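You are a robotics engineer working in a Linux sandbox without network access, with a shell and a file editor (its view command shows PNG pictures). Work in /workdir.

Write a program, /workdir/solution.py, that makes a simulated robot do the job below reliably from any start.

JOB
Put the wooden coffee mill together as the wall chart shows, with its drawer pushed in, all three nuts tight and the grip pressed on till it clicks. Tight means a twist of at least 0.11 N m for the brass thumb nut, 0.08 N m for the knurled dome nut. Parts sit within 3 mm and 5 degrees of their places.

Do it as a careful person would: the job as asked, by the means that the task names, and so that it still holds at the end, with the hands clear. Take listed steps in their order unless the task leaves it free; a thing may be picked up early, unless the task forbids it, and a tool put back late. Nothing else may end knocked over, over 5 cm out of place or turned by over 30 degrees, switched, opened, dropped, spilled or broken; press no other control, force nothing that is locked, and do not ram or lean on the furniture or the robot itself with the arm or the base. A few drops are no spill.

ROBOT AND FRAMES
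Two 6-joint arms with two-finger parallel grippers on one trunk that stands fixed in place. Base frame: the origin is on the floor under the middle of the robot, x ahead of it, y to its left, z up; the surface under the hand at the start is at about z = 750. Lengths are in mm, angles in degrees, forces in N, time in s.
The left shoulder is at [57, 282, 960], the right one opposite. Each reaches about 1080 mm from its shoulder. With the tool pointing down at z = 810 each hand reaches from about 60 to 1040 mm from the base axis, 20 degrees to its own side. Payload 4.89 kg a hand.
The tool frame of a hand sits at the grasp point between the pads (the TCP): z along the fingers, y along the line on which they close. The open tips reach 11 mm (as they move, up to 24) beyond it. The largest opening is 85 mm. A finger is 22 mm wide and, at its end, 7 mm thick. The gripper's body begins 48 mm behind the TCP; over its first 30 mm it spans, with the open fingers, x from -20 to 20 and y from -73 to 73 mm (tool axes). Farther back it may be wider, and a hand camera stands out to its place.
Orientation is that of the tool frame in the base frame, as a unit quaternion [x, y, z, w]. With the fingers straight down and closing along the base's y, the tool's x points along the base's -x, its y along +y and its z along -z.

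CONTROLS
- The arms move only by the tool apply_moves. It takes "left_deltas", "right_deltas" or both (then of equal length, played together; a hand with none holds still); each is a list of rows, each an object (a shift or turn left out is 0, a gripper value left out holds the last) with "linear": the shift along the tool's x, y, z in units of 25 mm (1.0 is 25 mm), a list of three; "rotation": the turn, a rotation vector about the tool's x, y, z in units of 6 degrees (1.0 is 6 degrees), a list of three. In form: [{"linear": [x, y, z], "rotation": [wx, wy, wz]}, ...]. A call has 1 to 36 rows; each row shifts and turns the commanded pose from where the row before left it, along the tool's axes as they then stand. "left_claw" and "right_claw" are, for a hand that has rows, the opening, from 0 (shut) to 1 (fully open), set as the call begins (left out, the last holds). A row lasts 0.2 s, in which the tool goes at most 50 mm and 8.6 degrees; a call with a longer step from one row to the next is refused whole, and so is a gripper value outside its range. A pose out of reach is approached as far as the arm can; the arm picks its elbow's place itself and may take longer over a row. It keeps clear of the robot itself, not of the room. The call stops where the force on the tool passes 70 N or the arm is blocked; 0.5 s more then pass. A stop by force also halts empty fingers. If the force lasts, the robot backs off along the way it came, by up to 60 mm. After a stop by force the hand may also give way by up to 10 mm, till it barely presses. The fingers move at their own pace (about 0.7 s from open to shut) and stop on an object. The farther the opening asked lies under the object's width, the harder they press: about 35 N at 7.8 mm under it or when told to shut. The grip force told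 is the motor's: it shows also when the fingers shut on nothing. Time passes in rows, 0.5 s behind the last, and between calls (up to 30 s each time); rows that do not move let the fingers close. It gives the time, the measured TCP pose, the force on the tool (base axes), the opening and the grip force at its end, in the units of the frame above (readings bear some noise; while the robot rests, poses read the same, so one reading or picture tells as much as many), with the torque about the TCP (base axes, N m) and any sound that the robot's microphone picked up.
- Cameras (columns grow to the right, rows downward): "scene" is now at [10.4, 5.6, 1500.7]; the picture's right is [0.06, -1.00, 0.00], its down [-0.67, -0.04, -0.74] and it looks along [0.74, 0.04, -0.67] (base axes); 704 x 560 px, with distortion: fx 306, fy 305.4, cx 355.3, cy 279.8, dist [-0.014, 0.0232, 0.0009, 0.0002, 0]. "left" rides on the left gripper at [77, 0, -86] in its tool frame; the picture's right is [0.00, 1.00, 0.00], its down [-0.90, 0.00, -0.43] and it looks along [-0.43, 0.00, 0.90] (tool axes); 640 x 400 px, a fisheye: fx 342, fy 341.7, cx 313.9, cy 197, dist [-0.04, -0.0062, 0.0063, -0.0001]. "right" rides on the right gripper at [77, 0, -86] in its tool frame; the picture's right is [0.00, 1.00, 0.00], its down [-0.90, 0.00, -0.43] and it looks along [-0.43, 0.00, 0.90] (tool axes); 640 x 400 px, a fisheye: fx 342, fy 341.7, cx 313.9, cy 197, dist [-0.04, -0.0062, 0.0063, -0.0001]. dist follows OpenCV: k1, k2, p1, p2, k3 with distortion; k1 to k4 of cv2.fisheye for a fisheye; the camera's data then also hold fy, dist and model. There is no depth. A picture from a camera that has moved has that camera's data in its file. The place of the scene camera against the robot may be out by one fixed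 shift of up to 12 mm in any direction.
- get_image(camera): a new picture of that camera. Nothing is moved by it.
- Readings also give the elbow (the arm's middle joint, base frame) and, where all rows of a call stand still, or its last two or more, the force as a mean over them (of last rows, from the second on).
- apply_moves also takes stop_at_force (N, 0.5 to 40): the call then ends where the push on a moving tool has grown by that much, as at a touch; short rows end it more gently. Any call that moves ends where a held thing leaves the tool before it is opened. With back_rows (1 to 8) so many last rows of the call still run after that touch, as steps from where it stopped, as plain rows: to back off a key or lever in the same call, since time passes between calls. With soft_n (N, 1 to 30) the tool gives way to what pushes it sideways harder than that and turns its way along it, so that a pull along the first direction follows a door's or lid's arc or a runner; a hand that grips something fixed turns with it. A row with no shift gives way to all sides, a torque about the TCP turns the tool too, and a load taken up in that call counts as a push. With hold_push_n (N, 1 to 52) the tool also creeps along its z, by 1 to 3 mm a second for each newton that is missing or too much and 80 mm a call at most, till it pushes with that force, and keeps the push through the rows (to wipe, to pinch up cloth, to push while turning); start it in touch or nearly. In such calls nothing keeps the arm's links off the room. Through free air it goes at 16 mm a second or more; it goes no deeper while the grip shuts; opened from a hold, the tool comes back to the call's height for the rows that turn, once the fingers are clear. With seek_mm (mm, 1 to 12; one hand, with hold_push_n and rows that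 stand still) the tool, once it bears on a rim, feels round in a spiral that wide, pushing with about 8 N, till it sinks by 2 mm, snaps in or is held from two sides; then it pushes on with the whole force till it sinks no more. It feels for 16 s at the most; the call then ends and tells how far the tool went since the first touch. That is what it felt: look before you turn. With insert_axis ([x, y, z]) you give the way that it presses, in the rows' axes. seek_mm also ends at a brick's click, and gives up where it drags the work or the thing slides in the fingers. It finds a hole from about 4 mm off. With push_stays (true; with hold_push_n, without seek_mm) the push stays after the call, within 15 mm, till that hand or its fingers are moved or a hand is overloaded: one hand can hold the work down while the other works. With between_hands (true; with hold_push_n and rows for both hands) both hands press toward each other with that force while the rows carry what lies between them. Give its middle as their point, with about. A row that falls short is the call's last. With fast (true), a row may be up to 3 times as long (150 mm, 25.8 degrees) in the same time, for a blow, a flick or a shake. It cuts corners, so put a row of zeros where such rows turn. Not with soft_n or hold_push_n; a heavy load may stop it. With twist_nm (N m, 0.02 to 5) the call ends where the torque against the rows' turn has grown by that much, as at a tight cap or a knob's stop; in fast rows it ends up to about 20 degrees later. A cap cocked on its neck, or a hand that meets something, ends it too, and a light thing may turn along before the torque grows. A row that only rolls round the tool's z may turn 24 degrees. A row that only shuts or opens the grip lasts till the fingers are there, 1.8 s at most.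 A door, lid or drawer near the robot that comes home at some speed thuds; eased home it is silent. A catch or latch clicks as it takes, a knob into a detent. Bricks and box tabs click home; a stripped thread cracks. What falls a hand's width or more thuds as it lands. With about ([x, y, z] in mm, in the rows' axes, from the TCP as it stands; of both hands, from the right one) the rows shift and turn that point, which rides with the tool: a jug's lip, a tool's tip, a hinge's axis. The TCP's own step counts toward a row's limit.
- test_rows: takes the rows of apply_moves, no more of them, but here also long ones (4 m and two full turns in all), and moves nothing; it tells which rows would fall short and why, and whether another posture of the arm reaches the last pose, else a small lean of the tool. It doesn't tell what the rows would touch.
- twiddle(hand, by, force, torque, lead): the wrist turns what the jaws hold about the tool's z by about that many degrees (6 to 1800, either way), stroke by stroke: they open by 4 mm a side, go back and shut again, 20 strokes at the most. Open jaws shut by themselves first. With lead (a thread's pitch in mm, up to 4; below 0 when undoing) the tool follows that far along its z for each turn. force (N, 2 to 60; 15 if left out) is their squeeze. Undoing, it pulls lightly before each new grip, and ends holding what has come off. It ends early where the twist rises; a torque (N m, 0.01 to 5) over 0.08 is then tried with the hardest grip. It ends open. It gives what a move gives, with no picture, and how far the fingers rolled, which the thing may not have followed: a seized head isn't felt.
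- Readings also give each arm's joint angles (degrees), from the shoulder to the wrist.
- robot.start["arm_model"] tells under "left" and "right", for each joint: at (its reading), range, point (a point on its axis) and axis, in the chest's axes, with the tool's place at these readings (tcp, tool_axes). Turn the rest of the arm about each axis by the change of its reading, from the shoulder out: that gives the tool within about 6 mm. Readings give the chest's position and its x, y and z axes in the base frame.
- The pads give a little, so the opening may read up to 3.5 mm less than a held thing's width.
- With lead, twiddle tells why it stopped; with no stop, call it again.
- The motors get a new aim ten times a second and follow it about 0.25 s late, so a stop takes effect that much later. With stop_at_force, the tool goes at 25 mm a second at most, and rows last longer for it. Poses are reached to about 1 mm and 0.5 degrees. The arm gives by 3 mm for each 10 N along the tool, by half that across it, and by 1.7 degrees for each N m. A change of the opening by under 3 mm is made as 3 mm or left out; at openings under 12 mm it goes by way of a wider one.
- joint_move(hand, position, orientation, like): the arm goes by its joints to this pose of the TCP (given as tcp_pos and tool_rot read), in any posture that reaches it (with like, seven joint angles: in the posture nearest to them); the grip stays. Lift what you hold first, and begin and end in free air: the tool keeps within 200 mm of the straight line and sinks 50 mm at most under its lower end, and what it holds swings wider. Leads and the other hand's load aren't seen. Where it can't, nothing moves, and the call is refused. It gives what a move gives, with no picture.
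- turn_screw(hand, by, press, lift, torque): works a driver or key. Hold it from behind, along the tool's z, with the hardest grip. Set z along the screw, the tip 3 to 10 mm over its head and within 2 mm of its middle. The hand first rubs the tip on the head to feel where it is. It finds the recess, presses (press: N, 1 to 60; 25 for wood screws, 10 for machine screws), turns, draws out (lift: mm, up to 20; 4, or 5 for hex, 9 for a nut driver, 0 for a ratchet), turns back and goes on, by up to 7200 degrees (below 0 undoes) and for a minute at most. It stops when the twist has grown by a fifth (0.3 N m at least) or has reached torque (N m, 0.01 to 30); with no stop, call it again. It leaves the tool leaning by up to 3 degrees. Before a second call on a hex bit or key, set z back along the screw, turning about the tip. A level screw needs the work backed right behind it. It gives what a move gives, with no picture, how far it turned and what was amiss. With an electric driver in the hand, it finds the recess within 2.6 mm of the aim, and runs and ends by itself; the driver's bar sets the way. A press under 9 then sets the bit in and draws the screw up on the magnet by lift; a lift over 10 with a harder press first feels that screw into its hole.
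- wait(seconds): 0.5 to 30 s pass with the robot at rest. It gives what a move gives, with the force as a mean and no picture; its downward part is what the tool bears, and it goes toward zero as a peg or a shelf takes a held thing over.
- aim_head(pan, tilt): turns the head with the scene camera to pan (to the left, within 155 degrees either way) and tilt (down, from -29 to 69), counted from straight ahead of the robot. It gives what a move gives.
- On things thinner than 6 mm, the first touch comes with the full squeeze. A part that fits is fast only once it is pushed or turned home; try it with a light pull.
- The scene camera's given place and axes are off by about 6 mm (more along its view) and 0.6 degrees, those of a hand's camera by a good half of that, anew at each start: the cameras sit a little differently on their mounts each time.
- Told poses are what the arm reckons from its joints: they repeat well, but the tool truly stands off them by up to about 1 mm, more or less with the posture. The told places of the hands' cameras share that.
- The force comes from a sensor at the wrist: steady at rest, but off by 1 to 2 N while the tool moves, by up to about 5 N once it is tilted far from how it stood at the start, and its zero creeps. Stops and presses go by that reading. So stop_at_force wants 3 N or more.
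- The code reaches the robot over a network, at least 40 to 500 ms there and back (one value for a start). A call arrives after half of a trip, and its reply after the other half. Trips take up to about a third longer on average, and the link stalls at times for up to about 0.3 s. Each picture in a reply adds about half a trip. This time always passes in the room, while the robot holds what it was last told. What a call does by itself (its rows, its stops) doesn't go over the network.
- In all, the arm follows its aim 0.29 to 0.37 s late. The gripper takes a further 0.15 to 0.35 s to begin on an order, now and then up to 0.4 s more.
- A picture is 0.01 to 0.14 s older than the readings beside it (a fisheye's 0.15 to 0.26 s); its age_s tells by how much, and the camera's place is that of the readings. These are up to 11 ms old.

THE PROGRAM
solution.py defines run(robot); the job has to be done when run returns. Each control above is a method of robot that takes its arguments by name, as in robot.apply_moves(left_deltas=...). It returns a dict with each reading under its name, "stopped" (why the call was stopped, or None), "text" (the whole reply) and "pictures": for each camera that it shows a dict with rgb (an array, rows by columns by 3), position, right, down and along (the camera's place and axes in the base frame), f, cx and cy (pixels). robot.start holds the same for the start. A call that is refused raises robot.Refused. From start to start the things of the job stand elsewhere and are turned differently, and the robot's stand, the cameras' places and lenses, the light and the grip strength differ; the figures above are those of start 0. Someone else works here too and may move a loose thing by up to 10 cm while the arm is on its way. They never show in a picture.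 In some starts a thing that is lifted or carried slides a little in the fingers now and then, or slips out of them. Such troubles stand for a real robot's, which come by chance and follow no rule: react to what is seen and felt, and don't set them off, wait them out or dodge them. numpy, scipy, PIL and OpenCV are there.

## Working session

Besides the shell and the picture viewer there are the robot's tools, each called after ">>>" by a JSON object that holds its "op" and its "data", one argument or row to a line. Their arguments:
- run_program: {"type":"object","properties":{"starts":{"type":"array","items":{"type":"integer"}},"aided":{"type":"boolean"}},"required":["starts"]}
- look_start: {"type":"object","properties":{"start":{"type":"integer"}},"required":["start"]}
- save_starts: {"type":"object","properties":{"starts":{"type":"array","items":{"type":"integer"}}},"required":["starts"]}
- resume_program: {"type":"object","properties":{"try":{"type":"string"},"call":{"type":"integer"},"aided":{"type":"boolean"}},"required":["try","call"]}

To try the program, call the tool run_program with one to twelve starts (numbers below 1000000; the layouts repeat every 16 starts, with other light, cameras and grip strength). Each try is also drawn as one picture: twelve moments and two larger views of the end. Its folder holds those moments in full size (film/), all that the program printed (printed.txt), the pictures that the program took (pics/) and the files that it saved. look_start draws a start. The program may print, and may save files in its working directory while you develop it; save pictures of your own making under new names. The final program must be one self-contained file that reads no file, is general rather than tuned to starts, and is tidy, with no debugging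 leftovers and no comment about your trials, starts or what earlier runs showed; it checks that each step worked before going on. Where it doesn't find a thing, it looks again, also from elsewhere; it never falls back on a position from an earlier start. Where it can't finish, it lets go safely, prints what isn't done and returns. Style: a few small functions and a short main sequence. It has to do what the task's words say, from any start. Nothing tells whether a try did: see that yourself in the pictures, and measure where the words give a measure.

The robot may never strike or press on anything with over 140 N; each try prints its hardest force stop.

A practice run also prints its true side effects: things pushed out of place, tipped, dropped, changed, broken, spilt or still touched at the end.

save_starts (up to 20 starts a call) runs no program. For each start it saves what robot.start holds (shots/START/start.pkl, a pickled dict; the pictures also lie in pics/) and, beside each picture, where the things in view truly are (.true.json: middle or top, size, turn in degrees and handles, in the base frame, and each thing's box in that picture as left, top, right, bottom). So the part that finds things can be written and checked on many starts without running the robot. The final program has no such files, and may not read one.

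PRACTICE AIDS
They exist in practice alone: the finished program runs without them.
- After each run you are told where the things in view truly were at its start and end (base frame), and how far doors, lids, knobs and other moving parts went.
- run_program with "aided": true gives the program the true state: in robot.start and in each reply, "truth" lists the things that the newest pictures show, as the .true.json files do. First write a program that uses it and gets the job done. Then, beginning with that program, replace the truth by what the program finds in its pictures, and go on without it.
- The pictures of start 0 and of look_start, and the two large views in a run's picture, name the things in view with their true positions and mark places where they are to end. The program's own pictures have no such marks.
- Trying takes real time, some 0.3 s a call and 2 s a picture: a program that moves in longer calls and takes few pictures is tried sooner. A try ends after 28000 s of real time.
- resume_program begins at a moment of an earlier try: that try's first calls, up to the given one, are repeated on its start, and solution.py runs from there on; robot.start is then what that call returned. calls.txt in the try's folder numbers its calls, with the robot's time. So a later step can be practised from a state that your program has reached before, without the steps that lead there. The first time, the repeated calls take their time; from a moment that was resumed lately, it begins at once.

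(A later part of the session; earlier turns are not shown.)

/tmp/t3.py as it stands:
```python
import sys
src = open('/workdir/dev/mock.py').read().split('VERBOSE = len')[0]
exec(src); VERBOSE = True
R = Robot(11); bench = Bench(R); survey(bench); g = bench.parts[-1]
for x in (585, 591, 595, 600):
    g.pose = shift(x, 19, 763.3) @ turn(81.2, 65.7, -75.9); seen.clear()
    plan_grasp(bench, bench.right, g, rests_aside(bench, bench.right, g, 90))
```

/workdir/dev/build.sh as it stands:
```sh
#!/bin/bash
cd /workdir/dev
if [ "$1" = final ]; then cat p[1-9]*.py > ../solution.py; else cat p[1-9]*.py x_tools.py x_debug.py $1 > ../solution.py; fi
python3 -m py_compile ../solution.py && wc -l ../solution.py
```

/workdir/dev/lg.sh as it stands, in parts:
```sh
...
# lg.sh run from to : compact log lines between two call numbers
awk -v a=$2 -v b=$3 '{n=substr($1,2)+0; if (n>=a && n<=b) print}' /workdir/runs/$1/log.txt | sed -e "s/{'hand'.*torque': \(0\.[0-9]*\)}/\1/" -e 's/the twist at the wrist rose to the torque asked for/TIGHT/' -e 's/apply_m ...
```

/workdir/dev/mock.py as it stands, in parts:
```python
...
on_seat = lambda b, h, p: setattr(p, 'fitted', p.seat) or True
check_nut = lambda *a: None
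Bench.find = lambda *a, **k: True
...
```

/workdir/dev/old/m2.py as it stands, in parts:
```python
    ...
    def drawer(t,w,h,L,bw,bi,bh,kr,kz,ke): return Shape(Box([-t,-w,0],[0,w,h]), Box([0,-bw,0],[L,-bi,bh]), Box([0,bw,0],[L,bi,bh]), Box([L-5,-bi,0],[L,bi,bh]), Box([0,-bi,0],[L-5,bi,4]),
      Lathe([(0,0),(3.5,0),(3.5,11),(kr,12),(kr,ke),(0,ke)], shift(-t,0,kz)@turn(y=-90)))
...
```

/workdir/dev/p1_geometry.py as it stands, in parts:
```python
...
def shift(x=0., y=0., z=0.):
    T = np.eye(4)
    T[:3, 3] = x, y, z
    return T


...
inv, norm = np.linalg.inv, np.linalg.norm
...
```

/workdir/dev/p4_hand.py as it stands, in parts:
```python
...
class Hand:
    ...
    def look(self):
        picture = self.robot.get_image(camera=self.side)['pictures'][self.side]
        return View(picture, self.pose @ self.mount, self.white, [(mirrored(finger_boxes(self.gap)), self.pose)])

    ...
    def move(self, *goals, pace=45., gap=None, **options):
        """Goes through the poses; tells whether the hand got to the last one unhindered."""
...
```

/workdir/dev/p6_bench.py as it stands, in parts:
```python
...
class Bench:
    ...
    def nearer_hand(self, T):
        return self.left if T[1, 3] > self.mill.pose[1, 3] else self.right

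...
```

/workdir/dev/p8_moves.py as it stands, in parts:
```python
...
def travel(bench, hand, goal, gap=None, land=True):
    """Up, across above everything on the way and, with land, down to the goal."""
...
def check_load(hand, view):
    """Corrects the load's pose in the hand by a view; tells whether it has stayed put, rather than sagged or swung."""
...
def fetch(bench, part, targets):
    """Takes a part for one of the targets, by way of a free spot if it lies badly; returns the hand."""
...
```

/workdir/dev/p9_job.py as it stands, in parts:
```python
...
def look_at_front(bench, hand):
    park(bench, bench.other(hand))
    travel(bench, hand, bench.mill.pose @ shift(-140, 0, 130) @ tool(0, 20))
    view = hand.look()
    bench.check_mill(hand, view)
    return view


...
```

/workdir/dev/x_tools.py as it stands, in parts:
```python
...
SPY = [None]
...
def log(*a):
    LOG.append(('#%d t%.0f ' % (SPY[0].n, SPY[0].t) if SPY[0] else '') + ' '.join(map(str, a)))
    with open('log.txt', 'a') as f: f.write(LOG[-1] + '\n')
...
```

```bash
cd /workdir/dev; sed -i "s/^check_nut = lambda \*a: None/check_nut = lambda *a: None\nfind_thread = lambda *a: True/" mock.py
cd /tmp; (python3 /workdir/dev/mock.py 0 1 2 3 4 5 6 7 > m1.txt 2>&1 &  python3 /workdir/dev/mock.py 8 9 10 11 12 13 14 15 > m2.txt 2>&1; wait); cat m1.txt m2.txt | grep -v "put together\|grinding ring\|sim \|aside" | uniq | cut -c1-130 | head -50
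sed -i 's/^R = Robot(11)/S = 11; R = Robot(11)/' t3.py; python3 t3.py
```

```text
START 0 mill [790. 120.] -> [681.9 120.2]
   grip             right cost 22.5 [ 730. -125.  787.] y118 t31 tips [-0.2  0.1 15.3] rel [ -78. -223.]
      !! stretch 1.0004408551565072 [676.  63. 983.] y91 t-37
START 1 mill [840. -30.] -> [731.4 -30.6]
   spacer           right cost 16.8 [ 774. -266.  780.] y0 t0 tips [1.3 5.8 1.6] rel [ -72. -236.]
START 2 mill [790.  70.] -> [682.4  69.8]
   spacer           right cost 11.7 [ 773. -163.  782.] y45 t-25 tips [-0.   0.2  6.4] rel [ -24. -240.]
   dome nut         right cost 10.4 [729. -55. 784.] y-15 t-25 tips [-0.5  0.5  7.7] rel [ -72. -122.]
      !! stretch 1.0005839943099195 [709.  -3. 969.] y37 t-25
   grip             right cost 9.4 [ 732. -162.  787.] y81 t-37 tips [-2.3 -0.6 15. ] rel [ -69. -258.]
START 3 mill [790.  70.] -> [681.   69.6]
   grip             right cost 11.4 [ 611. -160.  783.] y-140 t30 tips [ 0.8 -0.  14.7] rel [-200. -247.]
START 4 mill [790. -30.] -> [682.6 -29.6]
START 5 mill [790. -30.] -> [679.8 -30.7]
START 6 mill [790. -80.] -> [681.4 -75.2]
   grip             right cost inf [ 724. -259.  790.] y116 t-1 tips [ 0.8 -0.  22. ] rel [ -56. -199.]
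   grip             right cost 10.8 [ 619. -296.  776.] y40 t-45 tips [ 4.  -0.  18.1] rel [-198. -239.]
START 7 mill [787. -30.] -> [681.8 -29.8]
   setting wheel    right cost 24.9 [ 722. -158.  780.] y0 t45 tips [ 3.9 -0.6  8.9] rel [ -52. -128.]
   grip             right cost 19.2 [ 748. -215.  787.] y-61 t-31 tips [-0.2  0.1 15.3] rel [ -57. -164.]
START 8 mill [854.  16.] -> [731.   19.6]
   grip             right cost 21.1 [ 779. -180.  787.] y108 t-31 tips [-0.2 -0.1 15.3] rel [ -72. -224.]
START 9 mill [740. 120.] -> [621.6 119.1]
START 10 mill [740. 120.] -> [631.  120.3]
   grip             right cost inf [627. -90. 786.] y82 t-1 tips [ 0.8  0.  22. ] rel [-116. -232.]
   grip             right cost 9.2 [ 570. -102.  779.] y40 t-45 tips [ 1.4 -0.  20.6] rel [-198. -246.]
START 11 mill [690.  20.] -> [575.5  16.4]
   spacer           right cost 10.0 [ 630. -221.  780.] y90 t0 tips [-0.   0.   1.6] rel [ -60. -241.]
START 12 mill [845.  75.] -> [730.4  68.9]
   spacer           right cost 18.4 [ 767. -185.  787.] y90 t0 tips [ 0.  -0.   8.8] rel [ -78. -260.]
START 13 mill [790.  70.] -> [680.8  70. ]
   spacer           right cost 18.4 [715. -39. 787.] y90 t0 tips [-0.  -0.   8.8] rel [ -75. -109.]
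   grip             right cost 12.4 [ 745. -119.  782.] y-29 t-31 tips [ 4.8 -0.  19.2] rel [ -72. -174.]
START 14 mill [790. -37.] -> [682.  -30.9]
   grip             right cost 11.7 [ 747. -217.  782.] y-17 t-46 tips [ 1.4  0.  12.2] rel [ -71. -171.]
START 15 mill [842. -72.] -> [721.5 -81. ]
   grip             right cost 15.8 [ 789. -313.  786.] y41 t-46 tips [-2.7  0.7 16.4] rel [ -75. -267.]
START 11 mill [690.  20.] -> [575.5  16.4]
   grip             right cost 6.4 [575.  -3. 782.] y77 t4 tips [ 3.1  0.8 22.1] rel [-105.   -1.]
   grip             right cost 13.3 [579.  -8. 783.] y77 t34 tips [-1.2 -0.3 15.9] rel [-99.  -1.]
   grip             right cost 19.5 [582. -14. 781.] y-103 t-49 tips [-3.6 -1.  17.2] rel [-95.  -1.]
   grip             right cost inf False tips False rel [-90.  -1.]
```

```bash
cd /workdir/dev; ./build.sh
```

```text
1428 ../solution.py
```

>>> {"op": "run_program", "data": {
  "starts": [64,71,75,70,73,74,79,65],
  "aided": true
}}

```text
start 64: the program ran to its end; ended at 1735 s after 789 calls; force stops 0; side effects: none; picture: runs/023_start64/film.png
truly, at the start (base frame, mm): coffee mill body middle [790.0, 120.0, 820.0], turned -90.0 degrees; grounds drawer middle [819.0, 331.0, 773.0], turned -90.0 degrees; black bridge middle [794.0, 237.0, 765.0], turned 0.0 degrees; mill spindle middle [827.0, -115.0, 813.0], turned -90.0 degrees; grinding ring middle [899.0, -111.0, 764.0], turned -90.0 degrees; copper hopper middle [887.0, -13.0, 773.0], turned -90.0 degrees; white spacer middle [723.0, -59.0, 760.0], turned -153.0 degrees; setting wheel middle [746.0, 11.0, 758.0], turned 59.0 degrees; mill crank middle [814.0, -23.0, 765.0], turned -90.0 degrees; brass thumb nut middle [724.0, 359.0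, 761.0], turned -90.0 degrees; brass thumb nut middle [724.0, 307.0, 761.0], turned -90.0 degrees; knurled dome nut middle [765.0, -109.0, 764.0], turned -90.0 degrees; wooden crank grip middle [720.0, -118.0, 767.0], turned -62.0 degrees; mug middle [770.0, 445.0, 797.0], turned 110.0 degrees; left mill tray middle [794.0, 297.0, 756.0], turned -90.0 degrees; tall glass middle [790.0, 550.0, 825.0], turned -90.0 degrees
truly, at the end (base frame, mm): coffee mill body middle [690.0, 121.0, 820.0], turned -89.0 degrees; grounds drawer middle [668.0, 120.0, 781.0], turned -89.0 degrees; black bridge middle [690.0, 121.0, 878.0], turned -89.0 degrees; mill spindle middle [691.0, 121.0, 864.0], turned -149.0 degrees; grinding ring middle [690.0, 122.0, 834.0], turned -59.0 degrees; copper hopper middle [690.0, 122.0, 855.0], turned -75.0 degrees; white spacer middle [691.0, 120.0, 890.0], turned -164.0 degrees; setting wheel middle [691.0, 120.0, 900.0], turned -29.0 degrees; mill crank middle [705.0, 89.0, 914.0], turned -67.0 degrees; brass thumb nut middle [690.0, 72.0, 889.0], turned -110.0 degrees; brass thumb nut middle [689.0, 170.0, 889.0], turned -112.0 degrees; knurled dome nut middle [691.0, 120.0, 924.0], turned -166.0 degrees; wooden crank grip middle [665.0, -11.0, 763.0], turned 157.0 degrees; mug middle [770.0, 445.0, 797.0], turned 110.0 degrees; left mill tray middle [794.0, 297.0, 756.0], turned -90.0 degrees; tall glass middle [790.0, 550.0, 825.0], turned -90.0 degrees
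Mishap: the drawer caught on the mill
Mishap: the drawer caught on the mill
Mishap: the drawer caught on the mill
Mishap: the drawer caught on the mill
Mishap: the grip does not click
Mishap: the grip does not click
Mishap: the right hand did not get to its place
Mishap: the grip does not click
Mishap: the grip does not click
Mishap: the grip slipped out of the fingers
Not done: giving up on the grip

start 71: the program ran to its end; ended at 1260 s after 508 calls; force stops 0; side effects: none; picture: runs/023_start71/film.png
truly, at the start (base frame, mm): coffee mill body middle [787.0, -30.0, 820.0], turned -91.0 degrees; grounds drawer middle [819.0, 181.0, 773.0], turned -90.0 degrees; black bridge middle [794.0, 87.0, 765.0], turned 0.0 degrees; mill spindle middle [839.0, -264.0, 813.0], turned -90.0 degrees; grinding ring middle [911.0, -261.0, 764.0], turned -90.0 degrees; copper hopper middle [899.0, -163.0, 773.0], turned -90.0 degrees; white spacer middle [792.0, -271.0, 760.0], turned 75.0 degrees; setting wheel middle [735.0, -158.0, 758.0], turned 9.0 degrees; mill crank middle [826.0, -172.0, 765.0], turned -90.0 degrees; brass thumb nut middle [724.0, 209.0, 761.0], turned -90.0 degrees; brass thumb nut middle [722.0, 125.0, 761.0], turned -86.0 degrees; knurled dome nut middle [755.0, -272.0, 764.0], turned -6.0 degrees; wooden crank grip middle [738.0, -208.0, 767.0], turned -61.0 degrees; mug middle [770.0, 295.0, 797.0], turned 110.0 degrees; left mill tray middle [794.0, 147.0, 756.0], turned -90.0 degrees; bar spoon middle [725.0, -460.0, 754.0], turned 88.0 degrees
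truly, at the end (base frame, mm): coffee mill body middle [689.0, -32.0, 820.0], turned -88.0 degrees; grounds drawer middle [668.0, -34.0, 781.0], turned -88.0 degrees; black bridge middle [690.0, -32.0, 878.0], turned 92.0 degrees; mill spindle middle [690.0, -32.0, 863.0], turned -175.0 degrees; grinding ring middle [689.0, -32.0, 834.0], turned -58.0 degrees; copper hopper middle [689.0, -32.0, 855.0], turned -59.0 degrees; white spacer middle [690.0, -32.0, 890.0], turned -19.0 degrees; setting wheel middle [690.0, -32.0, 900.0], turned 7.0 degrees; mill crank middle [691.0, -66.0, 915.0], turned -89.0 degrees; brass thumb nut middle [691.0, -81.0, 889.0], turned -111.0 degrees; brass thumb nut middle [688.0, 17.0, 889.0], turned -92.0 degrees; knurled dome nut middle [690.0, -32.0, 924.0], turned 49.0 degrees; wooden crank grip middle [692.0, -101.0, 927.0], turned 139.0 degrees; mug middle [770.0, 295.0, 797.0], turned 110.0 degrees; left mill tray middle [794.0, 147.0, 756.0], turned -90.0 degrees; bar spoon middle [725.0, -460.0, 754.0], turned 88.0 degrees
Mishap: the drawer caught on the mill
The coffee mill is put together.

start 75: the program ran to its end; ended at 1160 s after 508 calls; force stops 1, the hardest at 70 N; side effects: none; picture: runs/023_start75/film.png
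truly, at the start (base frame, mm): coffee mill body middle [690.0, 20.0, 820.0], turned -90.0 degrees; grounds drawer middle [716.0, 227.0, 773.0], turned -92.0 degrees; black bridge middle [689.0, 134.0, 765.0], turned -2.0 degrees; mill spindle middle [727.0, -215.0, 813.0], turned -90.0 degrees; grinding ring middle [799.0, -211.0, 764.0], turned -90.0 degrees; copper hopper middle [787.0, -113.0, 773.0], turned -90.0 degrees; white spacer middle [630.0, -221.0, 760.0], turned -60.0 degrees; setting wheel middle [655.0, -91.0, 758.0], turned 100.0 degrees; mill crank middle [714.0, -123.0, 765.0], turned -90.0 degrees; brass thumb nut middle [623.0, 258.0, 761.0], turned -92.0 degrees; brass thumb nut middle [621.0, 206.0, 761.0], turned -92.0 degrees; knurled dome nut middle [652.0, -155.0, 764.0], turned -135.0 degrees; wooden crank grip middle [547.0, -85.0, 763.0], turned -107.0 degrees; left mill tray middle [691.0, 194.0, 756.0], turned -92.0 degrees; mug middle [670.0, 345.0, 797.0], turned 110.0 degrees; bar spoon middle [625.0, -410.0, 754.0], turned 88.0 degrees
truly, at the end (base frame, mm): coffee mill body middle [581.0, 15.0, 820.0], turned -90.0 degrees; grounds drawer middle [559.0, 16.0, 781.0], turned -90.0 degrees; black bridge middle [581.0, 15.0, 878.0], turned -90.0 degrees; mill spindle middle [582.0, 15.0, 864.0], turned -90.0 degrees; grinding ring middle [581.0, 16.0, 834.0], turned -60.0 degrees; copper hopper middle [581.0, 16.0, 855.0], turned -60.0 degrees; white spacer middle [583.0, 15.0, 890.0], turned -109.0 degrees; setting wheel middle [582.0, 15.0, 900.0], turned 57.0 degrees; mill crank middle [616.0, 8.0, 913.0], turned -12.0 degrees; brass thumb nut middle [581.0, 64.0, 889.0], turned -57.0 degrees; brass thumb nut middle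 [581.0, -34.0, 889.0], turned 177.0 degrees; knurled dome nut middle [579.0, 15.0, 932.0], turned -119.0 degrees; wooden crank grip middle [503.0, -217.0, 763.0], turned -140.0 degrees; left mill tray middle [691.0, 194.0, 756.0], turned -92.0 degrees; mug middle [670.0, 345.0, 797.0], turned 110.0 degrees; bar spoon middle [625.0, -410.0, 754.0], turned 88.0 degrees
Mishap: the drawer caught on the mill
Mishap: the crank is not on its seat
Mishap: the left hand did not get to its place
Mishap: the left hand did not get to its place
Mishap: the left hand did not get to its place
Mishap: the left hand did not get to its place
Mishap: the left hand did not get to its place
Mishap: the left hand did not get to its place
Not done: giving up on the dome nut

start 70: the program ran to its end; ended at 1311 s after 500 calls; force stops 0; side effects: none; picture: runs/023_start70/film.png
truly, at the start (base frame, mm): coffee mill body middle [790.0, -80.0, 820.0], turned -90.0 degrees; grounds drawer middle [819.0, 131.0, 773.0], turned -90.0 degrees; black bridge middle [794.0, 37.0, 765.0], turned 0.0 degrees; mill spindle middle [829.0, -306.0, 813.0], turned -91.0 degrees; grinding ring middle [901.0, -303.0, 764.0], turned -91.0 degrees; copper hopper middle [890.0, -205.0, 773.0], turned -91.0 degrees; white spacer middle [694.0, -190.0, 756.0], turned 92.0 degrees; setting wheel middle [771.0, -253.0, 758.0], turned -157.0 degrees; mill crank middle [817.0, -213.0, 765.0], turned -91.0 degrees; brass thumb nut middle [724.0, 159.0, 761.0], turned -90.0 degrees; brass thumb nut middle [724.0, 107.0, 761.0], turned -90.0 degrees; knurled dome nut middle [767.0, -300.0, 764.0], turned -91.0 degrees; wooden crank grip middle [727.0, -264.0, 767.0], turned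 116.0 degrees; bar spoon middle [725.0, -510.0, 754.0], turned 88.0 degrees; blue ice cream ball middle [813.0, -420.0, 779.0], turned -10.0 degrees; green ice cream ball middle [831.0, -388.0, 779.0], turned -50.0 degrees
truly, at the end (base frame, mm): coffee mill body middle [686.0, -76.0, 820.0], turned -90.0 degrees; grounds drawer middle [664.0, -77.0, 781.0], turned -90.0 degrees; black bridge middle [686.0, -76.0, 878.0], turned 91.0 degrees; mill spindle middle [686.0, -76.0, 863.0], turned -163.0 degrees; grinding ring middle [686.0, -76.0, 834.0], turned -60.0 degrees; copper hopper middle [685.0, -76.0, 855.0], turned -76.0 degrees; white spacer middle [686.0, -76.0, 890.0], turned 84.0 degrees; setting wheel middle [686.0, -76.0, 900.0], turned 133.0 degrees; mill crank middle [688.0, -110.0, 915.0], turned -87.0 degrees; brass thumb nut middle [686.0, -27.0, 889.0], turned 162.0 degrees; brass thumb nut middle [686.0, -125.0, 889.0], turned 178.0 degrees; knurled dome nut middle [686.0, -76.0, 924.0], turned -54.0 degrees; wooden crank grip middle [689.0, -146.0, 927.0], turned 99.0 degrees; bar spoon middle [725.0, -510.0, 754.0], turned 88.0 degrees; blue ice cream ball middle [813.0, -420.0, 779.0], turned -10.0 degrees; green ice cream ball middle [831.0, -388.0, 779.0], turned -50.0 degrees
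Mishap: the drawer slipped out of the fingers
Mishap: the drawer slipped out of the fingers
The coffee mill is put together.

start 73: the program ran to its end; ended at 1347 s after 533 calls; force stops 0; side effects: none; picture: runs/023_start73/film.png
truly, at the start (base frame, mm): coffee mill body middle [740.0, 120.0, 820.0], turned -90.0 degrees; grounds drawer middle [759.0, 328.0, 773.0], turned -91.0 degrees; black bridge middle [733.0, 235.0, 765.0], turned -1.0 degrees; mill spindle middle [777.0, -115.0, 813.0], turned -90.0 degrees; grinding ring middle [849.0, -111.0, 764.0], turned -90.0 degrees; copper hopper middle [837.0, -13.0, 773.0], turned -90.0 degrees; white spacer middle [721.0, -49.0, 760.0], turned -90.0 degrees; setting wheel middle [715.0, 5.0, 758.0], turned -90.0 degrees; mill crank middle [764.0, -23.0, 765.0], turned -90.0 degrees; brass thumb nut middle [665.0, 358.0, 761.0], turned -91.0 degrees; brass thumb nut middle [664.0, 306.0, 761.0], turned -91.0 degrees; knurled dome nut middle [715.0, -109.0, 764.0], turned -90.0 degrees; wooden crank grip middle [587.0, 32.0, 763.0], turned 164.0 degrees; mug middle [720.0, 445.0, 797.0], turned 110.0 degrees; left mill tray middle [734.0, 295.0, 756.0], turned -91.0 degrees; opened yoghurt bottle middle [865.0, 350.0, 799.0], turned 80.0 degrees
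truly, at the end (base frame, mm): coffee mill body middle [628.0, 118.0, 820.0], turned -91.0 degrees; grounds drawer middle [606.0, 117.0, 781.0], turned -91.0 degrees; black bridge middle [628.0, 118.0, 878.0], turned -91.0 degrees; mill spindle middle [628.0, 118.0, 863.0], turned -167.0 degrees; grinding ring middle [628.0, 118.0, 834.0], turned -61.0 degrees; copper hopper middle [628.0, 118.0, 855.0], turned -76.0 degrees; white spacer middle [628.0, 118.0, 890.0], turned -153.0 degrees; setting wheel middle [628.0, 118.0, 900.0], turned 171.0 degrees; mill crank middle [628.0, 84.0, 915.0], turned -90.0 degrees; brass thumb nut middle [627.0, 69.0, 889.0], turned -100.0 degrees; brass thumb nut middle [628.0, 167.0, 889.0], turned -136.0 degrees; knurled dome nut middle [628.0, 118.0, 924.0], turned 173.0 degrees; wooden crank grip middle [628.0, 49.0, 927.0], turned 117.0 degrees; mug middle [720.0, 445.0, 797.0], turned 110.0 degrees; left mill tray middle [734.0, 295.0, 756.0], turned -91.0 degrees; opened yoghurt bottle middle [865.0, 350.0, 799.0], turned 80.0 degrees
Mishap: the drawer caught on the mill
Mishap: the setting wheel slipped out of the fingers
The coffee mill is put together.

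start 74: the program ran to its end; ended at 1405 s after 542 calls; force stops 0; side effects: none; picture: runs/023_start74/film.png
truly, at the start (base frame, mm): coffee mill body middle [740.0, 120.0, 820.0], turned -90.0 degrees; grounds drawer middle [769.0, 331.0, 773.0], turned -90.0 degrees; black bridge middle [744.0, 237.0, 765.0], turned 0.0 degrees; mill spindle middle [777.0, -115.0, 813.0], turned -90.0 degrees; grinding ring middle [849.0, -111.0, 764.0], turned -90.0 degrees; copper hopper middle [837.0, -13.0, 773.0], turned -90.0 degrees; white spacer middle [703.0, -24.0, 760.0], turned 154.0 degrees; setting wheel middle [713.0, 14.0, 758.0], turned 11.0 degrees; mill crank middle [764.0, -23.0, 765.0], turned -90.0 degrees; brass thumb nut middle [674.0, 359.0, 761.0], turned -90.0 degrees; brass thumb nut middle [671.0, 283.0, 761.0], turned -48.0 degrees; knurled dome nut middle [728.0, -97.0, 764.0], turned -2.0 degrees; wooden crank grip middle [626.0, -96.0, 763.0], turned 82.0 degrees; bar spoon middle [675.0, -310.0, 754.0], turned 88.0 degrees; blue ice cream ball middle [763.0, -220.0, 779.0], turned -10.0 degrees; green ice cream ball middle [781.0, -188.0, 779.0], turned -50.0 degrees
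truly, at the end (base frame, mm): coffee mill body middle [637.0, 116.0, 820.0], turned -91.0 degrees; grounds drawer middle [615.0, 117.0, 781.0], turned -91.0 degrees; black bridge middle [637.0, 117.0, 878.0], turned -92.0 degrees; mill spindle middle [637.0, 117.0, 863.0], turned -172.0 degrees; grinding ring middle [637.0, 116.0, 834.0], turned -61.0 degrees; copper hopper middle [636.0, 117.0, 855.0], turned -61.0 degrees; white spacer middle [637.0, 117.0, 890.0], turned 128.0 degrees; setting wheel middle [638.0, 116.0, 900.0], turned -102.0 degrees; mill crank middle [635.0, 83.0, 915.0], turned -94.0 degrees; brass thumb nut middle [638.0, 165.0, 889.0], turned -66.0 degrees; brass thumb nut middle [636.0, 67.0, 889.0], turned -148.0 degrees; knurled dome nut middle [637.0, 116.0, 924.0], turned -113.0 degrees; wooden crank grip middle [633.0, 47.0, 927.0], turned 114.0 degrees; bar spoon middle [675.0, -310.0, 754.0], turned 88.0 degrees; blue ice cream ball middle [763.0, -220.0, 779.0], turned -10.0 degrees; green ice cream ball middle [781.0, -188.0, 779.0], turned -50.0 degrees
Mishap: the drawer caught on the mill
Mishap: the drawer caught on the mill
Mishap: the fingers did not get the spacer
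The coffee mill is put together.

start 79: the program ran to its end; ended at 1346 s after 487 calls; force stops 0; side effects: none; picture: runs/023_start79/film.png
truly, at the start (base frame, mm): coffee mill body middle [842.0, -72.0, 820.0], turned -91.0 degrees; grounds drawer middle [869.0, 131.0, 773.0], turned -90.0 degrees; black bridge middle [844.0, 37.0, 765.0], turned 0.0 degrees; mill spindle middle [877.0, -315.0, 813.0], turned -90.0 degrees; grinding ring middle [949.0, -311.0, 764.0], turned -90.0 degrees; copper hopper middle [937.0, -213.0, 773.0], turned -90.0 degrees; white spacer middle [774.0, -222.0, 760.0], turned -42.0 degrees; setting wheel middle [815.0, -195.0, 758.0], turned -90.0 degrees; mill crank middle [864.0, -222.0, 765.0], turned -90.0 degrees; brass thumb nut middle [774.0, 159.0, 761.0], turned -90.0 degrees; brass thumb nut middle [774.0, 107.0, 761.0], turned -90.0 degrees; knurled dome nut middle [825.0, -288.0, 764.0], turned 79.0 degrees; wooden crank grip middle [779.0, -328.0, 767.0], turned 41.0 degrees; bar spoon middle [775.0, -510.0, 754.0], turned 88.0 degrees; mug middle [820.0, 245.0, 797.0], turned 110.0 degrees; blue ice cream ball middle [863.0, -420.0, 779.0], turned -10.0 degrees
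truly, at the end (base frame, mm): coffee mill body middle [727.0, -80.0, 820.0], turned -90.0 degrees; grounds drawer middle [706.0, -81.0, 781.0], turned -90.0 degrees; black bridge middle [728.0, -79.0, 878.0], turned -90.0 degrees; mill spindle middle [728.0, -80.0, 864.0], turned -10.0 degrees; grinding ring middle [728.0, -80.0, 834.0], turned -60.0 degrees; copper hopper middle [728.0, -79.0, 855.0], turned -45.0 degrees; white spacer middle [728.0, -80.0, 890.0], turned -52.0 degrees; setting wheel middle [728.0, -80.0, 900.0], turned 151.0 degrees; mill crank middle [727.0, -114.0, 915.0], turned -92.0 degrees; brass thumb nut middle [727.0, -31.0, 889.0], turned -69.0 degrees; brass thumb nut middle [727.0, -129.0, 889.0], turned 152.0 degrees; knurled dome nut middle [728.0, -80.0, 924.0], turned 154.0 degrees; wooden crank grip middle [726.0, -149.0, 927.0], turned 150.0 degrees; bar spoon middle [775.0, -510.0, 754.0], turned 88.0 degrees; mug middle [820.0, 245.0, 797.0], turned 110.0 degrees; blue ice cream ball middle [863.0, -420.0, 779.0], turned -10.0 degrees
Mishap: the drawer caught on the mill
The coffee mill is put together.

start 65: the program ran to its end; ended at 1436 s after 470 calls; force stops 0; side effects: none; picture: runs/023_start65/film.png
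truly, at the start (base frame, mm): coffee mill body middle [840.0, -30.0, 820.0], turned -90.0 degrees; grounds drawer middle [869.0, 181.0, 773.0], turned -90.0 degrees; black bridge middle [844.0, 87.0, 765.0], turned 0.0 degrees; mill spindle middle [877.0, -265.0, 813.0], turned -90.0 degrees; grinding ring middle [949.0, -261.0, 764.0], turned -90.0 degrees; copper hopper middle [937.0, -163.0, 773.0], turned -90.0 degrees; white spacer middle [768.0, -266.0, 760.0], turned -77.0 degrees; setting wheel middle [815.0, -145.0, 758.0], turned -90.0 degrees; mill crank middle [864.0, -173.0, 765.0], turned -90.0 degrees; brass thumb nut middle [771.0, 137.0, 761.0], turned -21.0 degrees; brass thumb nut middle [742.0, 62.0, 757.0], turned -92.0 degrees; knurled dome nut middle [823.0, -280.0, 764.0], turned -77.0 degrees; wooden crank grip middle [717.0, -108.0, 763.0], turned -104.0 degrees; mug middle [820.0, 295.0, 797.0], turned 110.0 degrees; paper straw middle [823.0, 481.0, 858.0], turned -84.0 degrees; tall glass middle [840.0, 400.0, 825.0], turned -90.0 degrees
truly, at the end (base frame, mm): coffee mill body middle [737.0, -34.0, 820.0], turned -92.0 degrees; grounds drawer middle [716.0, -35.0, 781.0], turned -92.0 degrees; black bridge middle [737.0, -34.0, 878.0], turned 88.0 degrees; mill spindle middle [737.0, -34.0, 863.0], turned -178.0 degrees; grinding ring middle [737.0, -34.0, 834.0], turned -62.0 degrees; copper hopper middle [737.0, -34.0, 855.0], turned -78.0 degrees; white spacer middle [737.0, -34.0, 890.0], turned -101.0 degrees; setting wheel middle [738.0, -34.0, 900.0], turned 163.0 degrees; mill crank middle [737.0, -68.0, 915.0], turned -91.0 degrees; brass thumb nut middle [736.0, -83.0, 889.0], turned -5.0 degrees; brass thumb nut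 middle [739.0, 15.0, 889.0], turned -133.0 degrees; knurled dome nut middle [737.0, -34.0, 924.0], turned 149.0 degrees; wooden crank grip middle [736.0, -104.0, 927.0], turned 103.0 degrees; mug middle [820.0, 295.0, 797.0], turned 110.0 degrees; paper straw middle [823.0, 481.0, 858.0], turned -84.0 degrees; tall glass middle [840.0, 400.0, 825.0], turned -90.0 degrees
Mishap: the left thumb nut is not where it was
Mishap: the left thumb nut slipped out of the fingers
The coffee mill is put together.
```

```bash
cd /workdir; for s in 71 74 79; do echo == $s; awk '/STEP slide/{c++} /STEP stack spindle/{exit} c==1' runs/023_start$s/log.txt | sed -e "s/apply_moves //; s/'stop_at_force'/saf/; s/stopped in row/row/; s/  */ /g" | cut -c1-175 | head -$([ $s = 71 ] && echo 30 || echo 13); done
```

```text
== 71
#39 t96 STEP slide_drawer_in drawer wall 338
#44 t103 mill True 0.68 moved [-0.6 -0.4] [684.7 -30.3 750. ][ 0. 0. -0.5] ERR [-1.3 -0.3 1. ] (true z750.0 yaw -90.0 tilt 0)
#44 t103 plan drawer left 3.1 [807. 141. 799.] y1 t15 tips [ 26.4 -40. 21.8]
#48 t108 find drawer True need 0.25 [0.53, 0.46, 0.0] [785.7 180.8 754. ][ 0. 0. -0.6] ERR [-0.5 -0.6 0.2] (true z754.0 yaw -90.0 tilt 0)
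#48 t108 plan drawer left 3.1 [805. 141. 799.] y-1 t15 tips [ 26.4 -40. 21.8]
#56 t122 load drawer True [0.65, 0.65] shift [-0.6 0.5 0.5] turn [-0. -0.7 0.2] gap 4.9 ERR [ 0.1 -0.2 -0.5] (true z763.0 yaw -91.0 tilt 0)
#58 t125 {saf: 3.5} [552.7 -68.9 807.6] F [-0.1 -0.6 -1.6] | row 7 (left hand): touch
#60 t128 {saf: 3.5} [552.8 -69.8 807.5] F [-0.6 -0.3 -1.4] | row 7 (left hand): touch
#62 t132 {saf: 3.5} [560.3 -69.1 808.8] F [-0.5 -0.4 -1.3] | row 11 (left hand): touch
#64 t136 {saf: 3.5} [561. -67.9 808.8] F [-0.2 -0.7 -1.6] | row 11 (left hand): touch
#66 t139 {saf: 3.5} [553.2 -70.8 807.5] F [-0.3 -0.5 -1.5] | row 7 (left hand): touch
#67 t140 MISHAP the drawer caught on the mill | last fit 0.65
#71 t146 load drawer True [0.59, 0.59] shift [0. 0.1 0.3] turn [-0. 0.1 0.2] gap 4.9 ERR [-0.4 -0. -1.1] (true z764.0 yaw -140.0 tilt 1)
#72 t148 {saf: 4} [566. 191.6 796.1] F [ 0.1 -0.9 -0.6] | row 7 (left hand): touch
#77 t154 find drawer True need 0.4 [0.45, 0.28, 0.25, 0.22] [583.3 233.5 750. ][ 0. 0. -49.2] ERR [-0.4 0.7 0.2] (true z750.0 yaw -140.0 tilt 0)
#80 t162 mill True 0.70 moved [3.5 0.4] [688.2 -29.9 750. ][ 0. 0. -0.7] ERR [1.2 0.1 1. ] (true z750.0 yaw -90.0 tilt 0)
#80 t162 plan drawer left 3.0 [566. 192. 795.] y-49 t15 tips [ 26.4 -40. 21.8]
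#84 t167 find drawer True need 0.25 [0.57, 0.5, 0.49, 0.0] [583.1 232.1 750. ][ 0. 0. -49.6] ERR [-0.7 -0.8 0.2] (true z750.0 yaw -140.0 tilt 0)
#84 t167 plan drawer left 2.9 [566. 191. 795.] y-50 t15 tips [ 26.4 -40. 21.8]
#92 t180 load drawer True [0.66, 0.66] shift [-0.1 0.1 0.9] turn [-0. -0.5 0.3] gap 4.9 ERR [ 0.6 -0. -0.7] (true z761.0 yaw -91.0 tilt 0)
#100 t195 mill True 0.80 moved [-1.1 0.3] [687. -29.6 750. ][ 0. 0. -0.3] ERR [0. 0.4 1. ] (true z750.0 yaw -90.0 tilt 0)
#100 t195 gap 39.8 0.72 ERR [41.3 -0.5 -0.8] (true z762.0 yaw -90.0 tilt 0)
#103 t203 {saf: 4} [583.5 -29.7 796.8] F [ 0.3 0.2 -1. ] | row 19 (left hand): touch
#108 t208 mill True 0.70 moved [ 2.1 -0.4] [689.1 -30. 750. ][ 0. 0. -0.3] ERR [ 1.1 -0. 1. ] (true z750.0 yaw -90.0 tilt 0)
#108 t208 gap 2.5 0.66 ERR [ 1.4 0.1 -0.8] (true z762.0 yaw -90.0 tilt 0)
== 74
#37 t97 STEP slide_drawer_in drawer wall 324
#43 t106 mill True 0.70 moved [-0.3 -0.6] [632.5 118. 750. ][ 0. 0. -0.6] ERR [-0.5 -1. 1. ] (true z750.0 yaw -90.0 tilt 0)
#43 t106 plan drawer left 3.1 [754. 290. 799.] y-0 t15 tips [ 26.4 -40. 21.8]
#47 t112 find drawer True need 0.25 [0.58, 0.5, 0.0] [735.4 330.5 754. ][ 0. 0. -0.3] ERR [-0.8 -0.6 0.2] (true z754.0 yaw -90.0 tilt 0)
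#47 t112 plan drawer left 3.1 [755. 290. 799.] y-0 t15 tips [ 26.4 -40. 21.8]
#55 t126 load drawer True [0.65, 0.48] shift [-1.2 -0. 1.5] turn [ 0.1 -0.2 0.3] gap 4.8 ERR [ 0.2 0.2 -1. ] (true z761.0 yaw -91.0 tilt 0)
#57 t130 {saf: 3.5} [499. 79.1 807. ] F [-0.5 -0.1 -0.5] | row 7 (left hand): touch
#59 t133 {saf: 3.5} [499.8 78.9 807.2] F [ 0.1 -0.3 -0.6] | row 7 (left hand): touch
#61 t137 {saf: 3.5} [505.4 79.2 809.1] F [ 0.5 -0.4 -0.7] | row 10 (left hand): touch
#63 t142 {saf: 3.5} [508.1 80.4 807.9] F [ 0.5 0.1 -1. ] | row 11 (left hand): touch
#65 t146 {saf: 3.5} [508.2 77.2 807.6] F [-0.5 -0.1 -0.9] | row 12 (left hand): touch
#66 t148 MISHAP the drawer caught on the mill | last fit 0.48
#70 t153 load drawer True [0.59, 0.59] shift [ 0.1 -0.1 0.3] turn [0. 0.1 0.2] gap 4.8 ERR [ 0.6 -0.6 -1.3] (true z765.0 yaw -140.0 tilt 0)
== 79
#36 t99 STEP slide_drawer_in drawer wall 335
#41 t106 mill True 0.63 moved [-0.7 -0.4] [723.4 -79.3 750. ][ 0. 0. -0.] ERR [-0.6 -0.3 1. ] (true z750.0 yaw -90.0 tilt 0)
#41 t106 plan drawer left 3.0 [855. 91. 798.] y-0 t15 tips [ 26.8 -40. 20.7]
#45 t112 find drawer True need 0.25 [0.52, 0.46, 0.0] [833.7 131.2 754. ][ 0. 0. -0.1] ERR [-2.5 0.1 0.2] (true z754.0 yaw -90.0 tilt 0)
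#45 t112 plan drawer left 3.0 [854. 91. 798.] y-0 t15 tips [ 26.8 -40. 20.7]
#53 t127 load drawer True [0.54, 0.59] shift [-0.5 0.2 0.5] turn [ 0.1 -0.5 0. ] gap 4.8 ERR [-1.3 0.7 2.8] (true z756.0 yaw -90.0 tilt 2)
#55 t130 {saf: 3.5} [ 588.7 -120.2 806. ] F [-0.7 -0.5 0.1] | row 6 (left hand): touch
#57 t133 {saf: 3.5} [ 589. -119.3 805.4] F [ 0.1 -0.1 0.3] | row 6 (left hand): touch
#59 t136 {saf: 3.5} [ 589.7 -119.6 807.9] F [-0.3 -0.7 0. ] | row 6 (left hand): touch
#61 t139 {saf: 3.5} [ 590.3 -118.1 806.7] F [-1. -0.4 0.1] | row 6 (left hand): touch
#63 t142 {saf: 3.5} [ 591.1 -121.6 806.6] F [-0.5 -0.3 0.2] | row 7 (left hand): touch
#64 t143 MISHAP the drawer caught on the mill | last fit 0.59
#68 t149 load drawer False [0.42, 0.55] shift [ 1.5 -0.2 7.1] turn [-0. 7. 0.3] gap 4.8 ERR [-0.3 0.1 -1.4] (true z753.0 yaw -140.0 tilt 5)
```

```bash
cd /workdir; for r in runs/02[013]_start*; do awk -v r=${r#runs/} '/STEP slide/{c++} /STEP stack spindle/{exit} c==1 { if ($3=="plan") {match($0,/y-?[0-9]+ t-?[0-9]+/); p=substr($0,RSTART,RLENGTH)} if ($3=="load" && !put) {match($0,/shift.*turn \[[^]]*\]/); l=substr($0,RSTART,RLENGTH); match($0,/ERR.*/); e=substr($0,RSTART,RLENGTH); s=""; printf "\n%s %s %s %s:", r, p, l, e} if ($0 ~ /3.5}/) {match($0,/row [0-9]+/); printf " %s", substr($0,RSTART+4,RLENGTH-4)} if ($3=="MISHAP") {put=1; printf " %s", $6} if ($3=="plan") put=0 }' $r/log.txt | sed 's/  */ /g; s/(true//; s/shift//; s/turn//; s/yaw -[0-9.]*//'; done; echo; awk '/STEP slide/{c++} /STEP stack spindle/{exit} c==1' runs/023_start70/log.txt | cut -c1-150 | head -14
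```

```text
020_start35 y-0 t15  [-0.6 0.3 1.5]  [0.1 0. 0.1] ERR [-0.2 -0.9 -1.6]  z761.0  tilt 0):
020_start38 y-0 t15  [-0. 0.7 0.9]  [ 0.2 -0.4 0.2] ERR [ 0.4 0.5 -0.7]  z760.0  tilt 1): 5 6 does
020_start40 y-0 t15  [-1.1 0.5 0.6]  [-0. 0.1 0.2] ERR [ 0.3 -0.9 0.1]  z761.0  tilt 0): 6 6
020_start44 y-0 t15  [-0.4 0.2 0.2]  [-0. -0.6 0.2] ERR [-0.1 -0.7 0.1]  z761.0  tilt 0): 6 6
021_start48 y0 t15  [-0.5 -0.1 1.5]  [ 0.1 -0.2 0.3] ERR [ 0.5 -0.4 -1.3]  z762.0  tilt 0):
021_start55 y-0 t15  [-0.4 -0.1 0.9]  [ 0. -0.5 0.1] ERR [ 1. 0.3 -0.7]  z761.0  tilt 0): 6 7
021_start61 y-0 t15  [-0.2 0.3 1.1]  [ 0. -0.4 -0.1] ERR [ 0. -1. -1.2]  z761.0  tilt 0):
023_start64 y-0 t15  [-0.2 0.2 1.7]  [0. 0.3 0.2] ERR [ 0.1 -0.6 1.1]  z758.0  tilt 2): 6 6 6 6 7 caught
023_start64 y-50 t15  [0.3 0.3 0.3]  [-0. -0.4 0.3] ERR [ 0.5 -1.1 -0.5]  z760.0  tilt 1): 6 6 9 6 10 caught
023_start64 y-49 t15  [0.4 0.3 0.1]  [-0. -0.5 0.2] ERR [ 0.4 -0.1 -0.5]  z760.0  tilt 1): 6 6 11 6 6 caught
023_start64 y-49 t15  [ 0.7 -0.2 -0.6]  [-0. 0.1 0.2] ERR [ 0.9 -0. 0.5]  z761.0  tilt 1): 6 7 7 7 7 caught
023_start64 y-50 t15  [ 0.3 -0.5 0.3]  [-0. 0.7 0.2] ERR [ 1.2 -0.2 0.2]  z761.0  tilt 0):
023_start65 y-0 t15  [-0.8 0.6 0.9]  [ 0.2 -0.2 0.2] ERR [ 0.3 -0.2 -0.8]  z761.0  tilt 0): slipped slipped
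023_start70 y78 t15  [ 0.5 -0.5 0.1]  [-0.1 0.1 -0.2] ERR [-0.1 0.3 0.4]  z761.0  tilt 0):
023_start71 y-1 t15  [-0.6 0.5 0.5]  [-0. -0.7 0.2] ERR [ 0.1 -0.2 -0.5]  z763.0  tilt 0): 7 7 11 11 7 caught
023_start71 y-50 t15  [-0.1 0.1 0.9]  [-0. -0.5 0.3] ERR [ 0.6 -0. -0.7]  z761.0  tilt 0):
023_start73 y-1 t15  [-0.5 0.4 0.6]  [ 0.1 -0.1 0. ] ERR [ 0.6 -0.3 -1. ]  z762.0  tilt 0): 11 7 9 10 7 caught
023_start73 y-50 t15  [ 1.6 -0.3 5.2]  [-0.1 2.3 -0.1] ERR [ 1.6 -0.9 -1.4]  z756.0  tilt 1): 9
023_start74 y-0 t15  [-1.2 -0. 1.5]  [ 0.1 -0.2 0.3] ERR [ 0.2 0.2 -1. ]  z761.0  tilt 0): 7 7 10 11 12 caught
023_start74 y-50 t15  [ 0.5 -0.7 0. ]  [-0. -0.3 0.1] ERR [ 0.5 0.2 -0.5]  z761.0  tilt 0): 7 7 10 7 9 caught
023_start74 y-40 t15  [ 0.1 -0.3 0.6]  [-0. -0.2 -0.1] ERR [-0.3 0.2 -0.5]  z761.0  tilt 0): 7 7 10
023_start75 y-2 t15  [-0.7 -0.1 0.4]  [ 0.1 -0.3 0.2] ERR [-0.3 -1.1 -0.2]  z762.0  tilt 0): 10 6 8 9 10 caught
023_start75 y-50 t15  [0.3 0.7 0.2]  [ 0.1 -0.3 0.2] ERR [ 0.8 -0.1 -0.1]  z761.0  tilt 0):
023_start79 y-0 t15  [-0.5 0.2 0.5]  [ 0.1 -0.5 0. ] ERR [-1.3 0.7 2.8]  z756.0  tilt 2): 6 6 6 6 7 caught
023_start79 y-50 t15  [-0.5 -0.1 0.9]  [-0. -0.3 -0.2] ERR [ 0.3 0.4 -1.3]  z762.0  tilt 0):
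#53 t117 STEP slide_drawer_in drawer wall 300
#59 t125   mill True 0.76 moved [ 1.5 -1. ] [685.8 -75.9 750. ][ 0.   0.  -0.7] ERR [ 0.8 -0.9  1. ] (true z750.0 yaw -90.0 tilt 0)
#59 t125   plan drawer left 3.1 [806.  91. 799.] y-0 t15 tips [ 26.4 -40.   21.8]
#63 t131   find drawer True need 0.25 [0.61, 0.52, 0.0] [786.1 131.8 754. ][ 0.   0.  -0.7] ERR [-0.2  0.4  0.2] (true z754.0 yaw -90.0 tilt 0)
#63 t131   plan drawer left 3.1 [806.  92. 799.] y-1 t15 tips [ 26.4 -40.   21.8]
#69 t143     apply_moves {} [571.5 -96.2 946.9] F [-1.2 -0.9 -0.6] | heard: thud / stopped in row 10 (left hand): the held thing left the tool
#69 t143 MISHAP the drawer slipped out of the fingers | last fit 0.66
#73 t148   find drawer True need 0.4 [0.48, 0.48, 0.35, 0.35] [542.2 -23.4 750. ][ 0.   0.  80.3] ERR [-0.3 -1.1  0.2] (true z750.0 yaw -10.0 tilt 0)
#76 t155   mill True 0.71 moved [-0.7  0.2] [685.1 -75.7 750. ][ 0.   0.  -0.4] ERR [ 0.1 -0.7  1. ] (true z750.0 yaw -90.0 tilt 0)
#76 t155   plan drawer left 3.6 [506.   4. 793.] y80 t15 tips [27.1 40.  19.5]
#80 t162   find drawer True need 0.25 [0.59, 0.51, 0.51, 0.0] [542.7 -21.7 750. ][ 0.   0.  80.4] ERR [0.1 0.6 0.2] (true z750.0 yaw -10.0 tilt 0)
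#80 t162   plan drawer left 3.4 [507.   5. 793.] y80 t15 tips [27.1 40.  19.5]
#85 t173     apply_moves {} [506.8   5.4 939. ] F [0.6 0.5 0. ] | stopped in row 4 (left hand): the held thing left the tool
#85 t173 MISHAP the drawer slipped out of the fingers | last fit 0.03
```

```bash
cd /workdir/dev; cat > x_exp.py <<'E'
def carry_drawer_in(bench, drawer):
    before, halfway = shift(-160, 0, 12), shift(-120, 0, 12)
    look_at_front(bench, bench.nearer_hand(drawer.pose))
    hand = fetch(bench, drawer, [bench.mill.pose @ shift(-106, 0, 12)])
    travel(bench, hand, bench.mill.pose @ before @ inv(hand.held))
    check_load(hand, hand.look())
    def where(): return (inv(bench.mill.pose) @ hand.pose @ hand.held)[:3, 3]
    for y, z in ((0, 1.5), (0, 2.2), (0, 3), (0, 4), (0, .8), (0, 0), (1.5, 1.5), (3, 1.5), (-1.5, 1.5), (-3, 1.5)):
        way = bench.mill.pose @ shift(0, y, z)
        hand.move(way @ before @ inv(hand.held), pace=5)
        out = [where()]
        for k in range(3):
            ok = hand.move(shift(-120 - where()[0]) @ hand.aim, pace=2, stop_at_force=3.5); out += [where(), hand.force]
            if ok or where()[0] < -145: break
        log('  TRY', y, z, *out)
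        hand.move(shift(-160 - where()[0]) @ hand.aim, pace=5)
    hand.look(); log([(t['name'], t['centre'], t['foot_top_z'], t['tilt']) for t in SPY[0].truth if t['name'] in ('grounds drawer', 'coffee mill body')])
    raise SystemError
E
echo "023_start71 39" > resume.txt; ./build.sh "x_exp.py x_resume.py"
```

```text
1470 ../solution.py
```

>>> {"op": "resume_program", "data": {
  "try": "023_start71",
  "call": 39,
  "aided": true
}}

```text
start 71: the program crashed; ended at 192 s after 56 calls; force stops 0; side effects: cm drawer is still touched; picture: runs/024_start71/film.png
truly, at the start (base frame, mm): coffee mill body middle [787.0, -30.0, 820.0], turned -91.0 degrees; grounds drawer middle [819.0, 181.0, 773.0], turned -90.0 degrees; black bridge middle [794.0, 87.0, 765.0], turned 0.0 degrees; mill spindle middle [839.0, -264.0, 813.0], turned -90.0 degrees; grinding ring middle [911.0, -261.0, 764.0], turned -90.0 degrees; copper hopper middle [899.0, -163.0, 773.0], turned -90.0 degrees; white spacer middle [792.0, -271.0, 760.0], turned 75.0 degrees; setting wheel middle [735.0, -158.0, 758.0], turned 9.0 degrees; mill crank middle [826.0, -172.0, 765.0], turned -90.0 degrees; brass thumb nut middle [724.0, 209.0, 761.0], turned -90.0 degrees; brass thumb nut middle [722.0, 125.0, 761.0], turned -86.0 degrees; knurled dome nut middle [755.0, -272.0, 764.0], turned -6.0 degrees; wooden crank grip middle [738.0, -208.0, 767.0], turned -61.0 degrees; mug middle [770.0, 295.0, 797.0], turned 110.0 degrees; left mill tray middle [794.0, 147.0, 756.0], turned -90.0 degrees; bar spoon middle [725.0, -460.0, 754.0], turned 88.0 degrees
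truly, at the end (base frame, mm): coffee mill body middle [690.0, -30.0, 820.0], turned -90.0 degrees; grounds drawer middle [556.0, -32.0, 783.0], turned -90.0 degrees; black bridge middle [794.0, 87.0, 765.0], turned 0.0 degrees; mill spindle middle [839.0, -264.0, 813.0], turned -90.0 degrees; grinding ring middle [911.0, -261.0, 764.0], turned -90.0 degrees; copper hopper middle [899.0, -163.0, 773.0], turned -90.0 degrees; white spacer middle [792.0, -271.0, 760.0], turned 75.0 degrees; setting wheel middle [735.0, -158.0, 758.0], turned 9.0 degrees; mill crank middle [826.0, -172.0, 765.0], turned -90.0 degrees; brass thumb nut middle [724.0, 209.0, 761.0], turned -90.0 degrees; brass thumb nut middle [722.0, 125.0, 761.0], turned -86.0 degrees; knurled dome nut middle [755.0, -272.0, 764.0], turned -6.0 degrees; wooden crank grip middle [738.0, -208.0, 767.0], turned -61.0 degrees; right mill tray middle [831.0, -206.0, 759.0], turned -90.0 degrees; left mill tray middle [794.0, 147.0, 756.0], turned -90.0 degrees; bar spoon middle [725.0, -460.0, 754.0], turned 88.0 degrees
Traceback (most recent call last):
  File "solution.py", line 1427, in run
    try: _run(SPY[0])
         ~~~~^^^^^^^^
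  File "solution.py", line 1317, in run
    persist(bench, step, part)
    ~~~~~~~^^^^^^^^^^^^^^^^^^^
  File "solution.py", line 1470, in persist
    else: _persist(bench, step, part)
          ~~~~~~~~^^^^^^^^^^^^^^^^^^^
  File "solution.py", line 1363, in g
    before and before(*a, **k); r = f(*a, **k); after and after(r, *a, **k); return r
                                    ~^^^^^^^^^
  File "solution.py", line 1299, in persist
    return step(bench, part)
  File "solution.py", line 1128, in slide_drawer_in
    hand = carry_drawer_in(bench, drawer) if drawer.fitted is None else bench.left
           ~~~~~~~~~~~~~~~^^^^^^^^^^^^^^^
  File "solution.py", line 1446, in carry_drawer_in
    raise SystemError
SystemError
```

```bash
cd /workdir; grep -v "touch$" runs/024_start71/log.txt | sed 's/  */ /g' | cut -c1-220 | tail -14
```

```text
#48 t109 plan drawer left 3.1 [805. 141. 799.] y-1 t15 tips [ 26.4 -40. 21.8]
#56 t122 load drawer True [0.66, 0.66] shift [-0.9 0.3 1.1] turn [ 0.1 -0.6 0.2] gap 4.9 ERR [ 0.2 -0.4 -0. ] (true z762.0 yaw -90.0 tilt 0)
#58 t128 TRY 0 1.5 [-160.1 0.6 13.4] [-119. 0.4 13. ] [-0.1 -0.1 -1.2]
#61 t136 TRY 0 2.2 [-159.9 0.2 13.8] [-121. 0.3 13.3] [-0.1 -0.6 -1.6]
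#64 t142 TRY 0 3 [-159.6 0.6 14.6] [-146.4 0.3 13.7] [ 0.6 -0.7 -1.8]
#67 t147 TRY 0 4 [-160. 0.2 16.5] [-146.6 -0.1 16. ] [-0.7 -0.5 -1.9]
#70 t154 TRY 0 0.8 [-159.8 0. 12.8] [-120.5 0.6 12.4] [-0.6 -0.4 -2.4]
#73 t159 TRY 0 0 [-160. -0.6 11.9] [-151.3 -0.3 11.2] [-0.1 -0.2 -1.6]
#78 t168 TRY 1.5 1.5 [-159.8 1.5 13.6] [-144. 1.2 13. ] [ 0. -0.7 -1.2] [-142.2 1.6 12.7] [ 0. -0.3 -1.7] [-120.7 1.7 12.4] [-0.3 -1.4 -1.6]
#83 t176 TRY 3 1.5 [-160.1 3.7 13.6] [-142.2 2.7 12.5] [-1. -0.6 -1.6] [-141.5 3. 13. ] [-0.4 -0.6 -2. ] [-140.8 2.6 12.8] [ 0.4 -0.3 -1.9]
#88 t184 TRY -1.5 1.5 [-160. -0.3 14.1] [-143.1 0. 13. ] [ 0. -0.7 -1.7] [-142.5 -0.1 12.4] [-0.6 -0.8 -1.1] [-142.3 -0.1 12.8] [ 0.2 -0.5 -1.1]
#93 t191 TRY -3 1.5 [-160.3 -3.5 12.8] [-144.7 -3. 12.9] [ 0.2 -0.1 -1.6] [-143.5 -3.2 12.6] [ 0.2 -0.8 -1.2] [-143. -3.5 13.3] [ 0.2 -0.6 -1.1]
#95 t192 [('coffee mill body', [690.0, -30.0, 820.0], [750.0, 891.0], 0), ('grounds drawer', [556.0, -32.0, 783.0], [763.0, 804.0], 1)]
#95 t192 END wall 155
```

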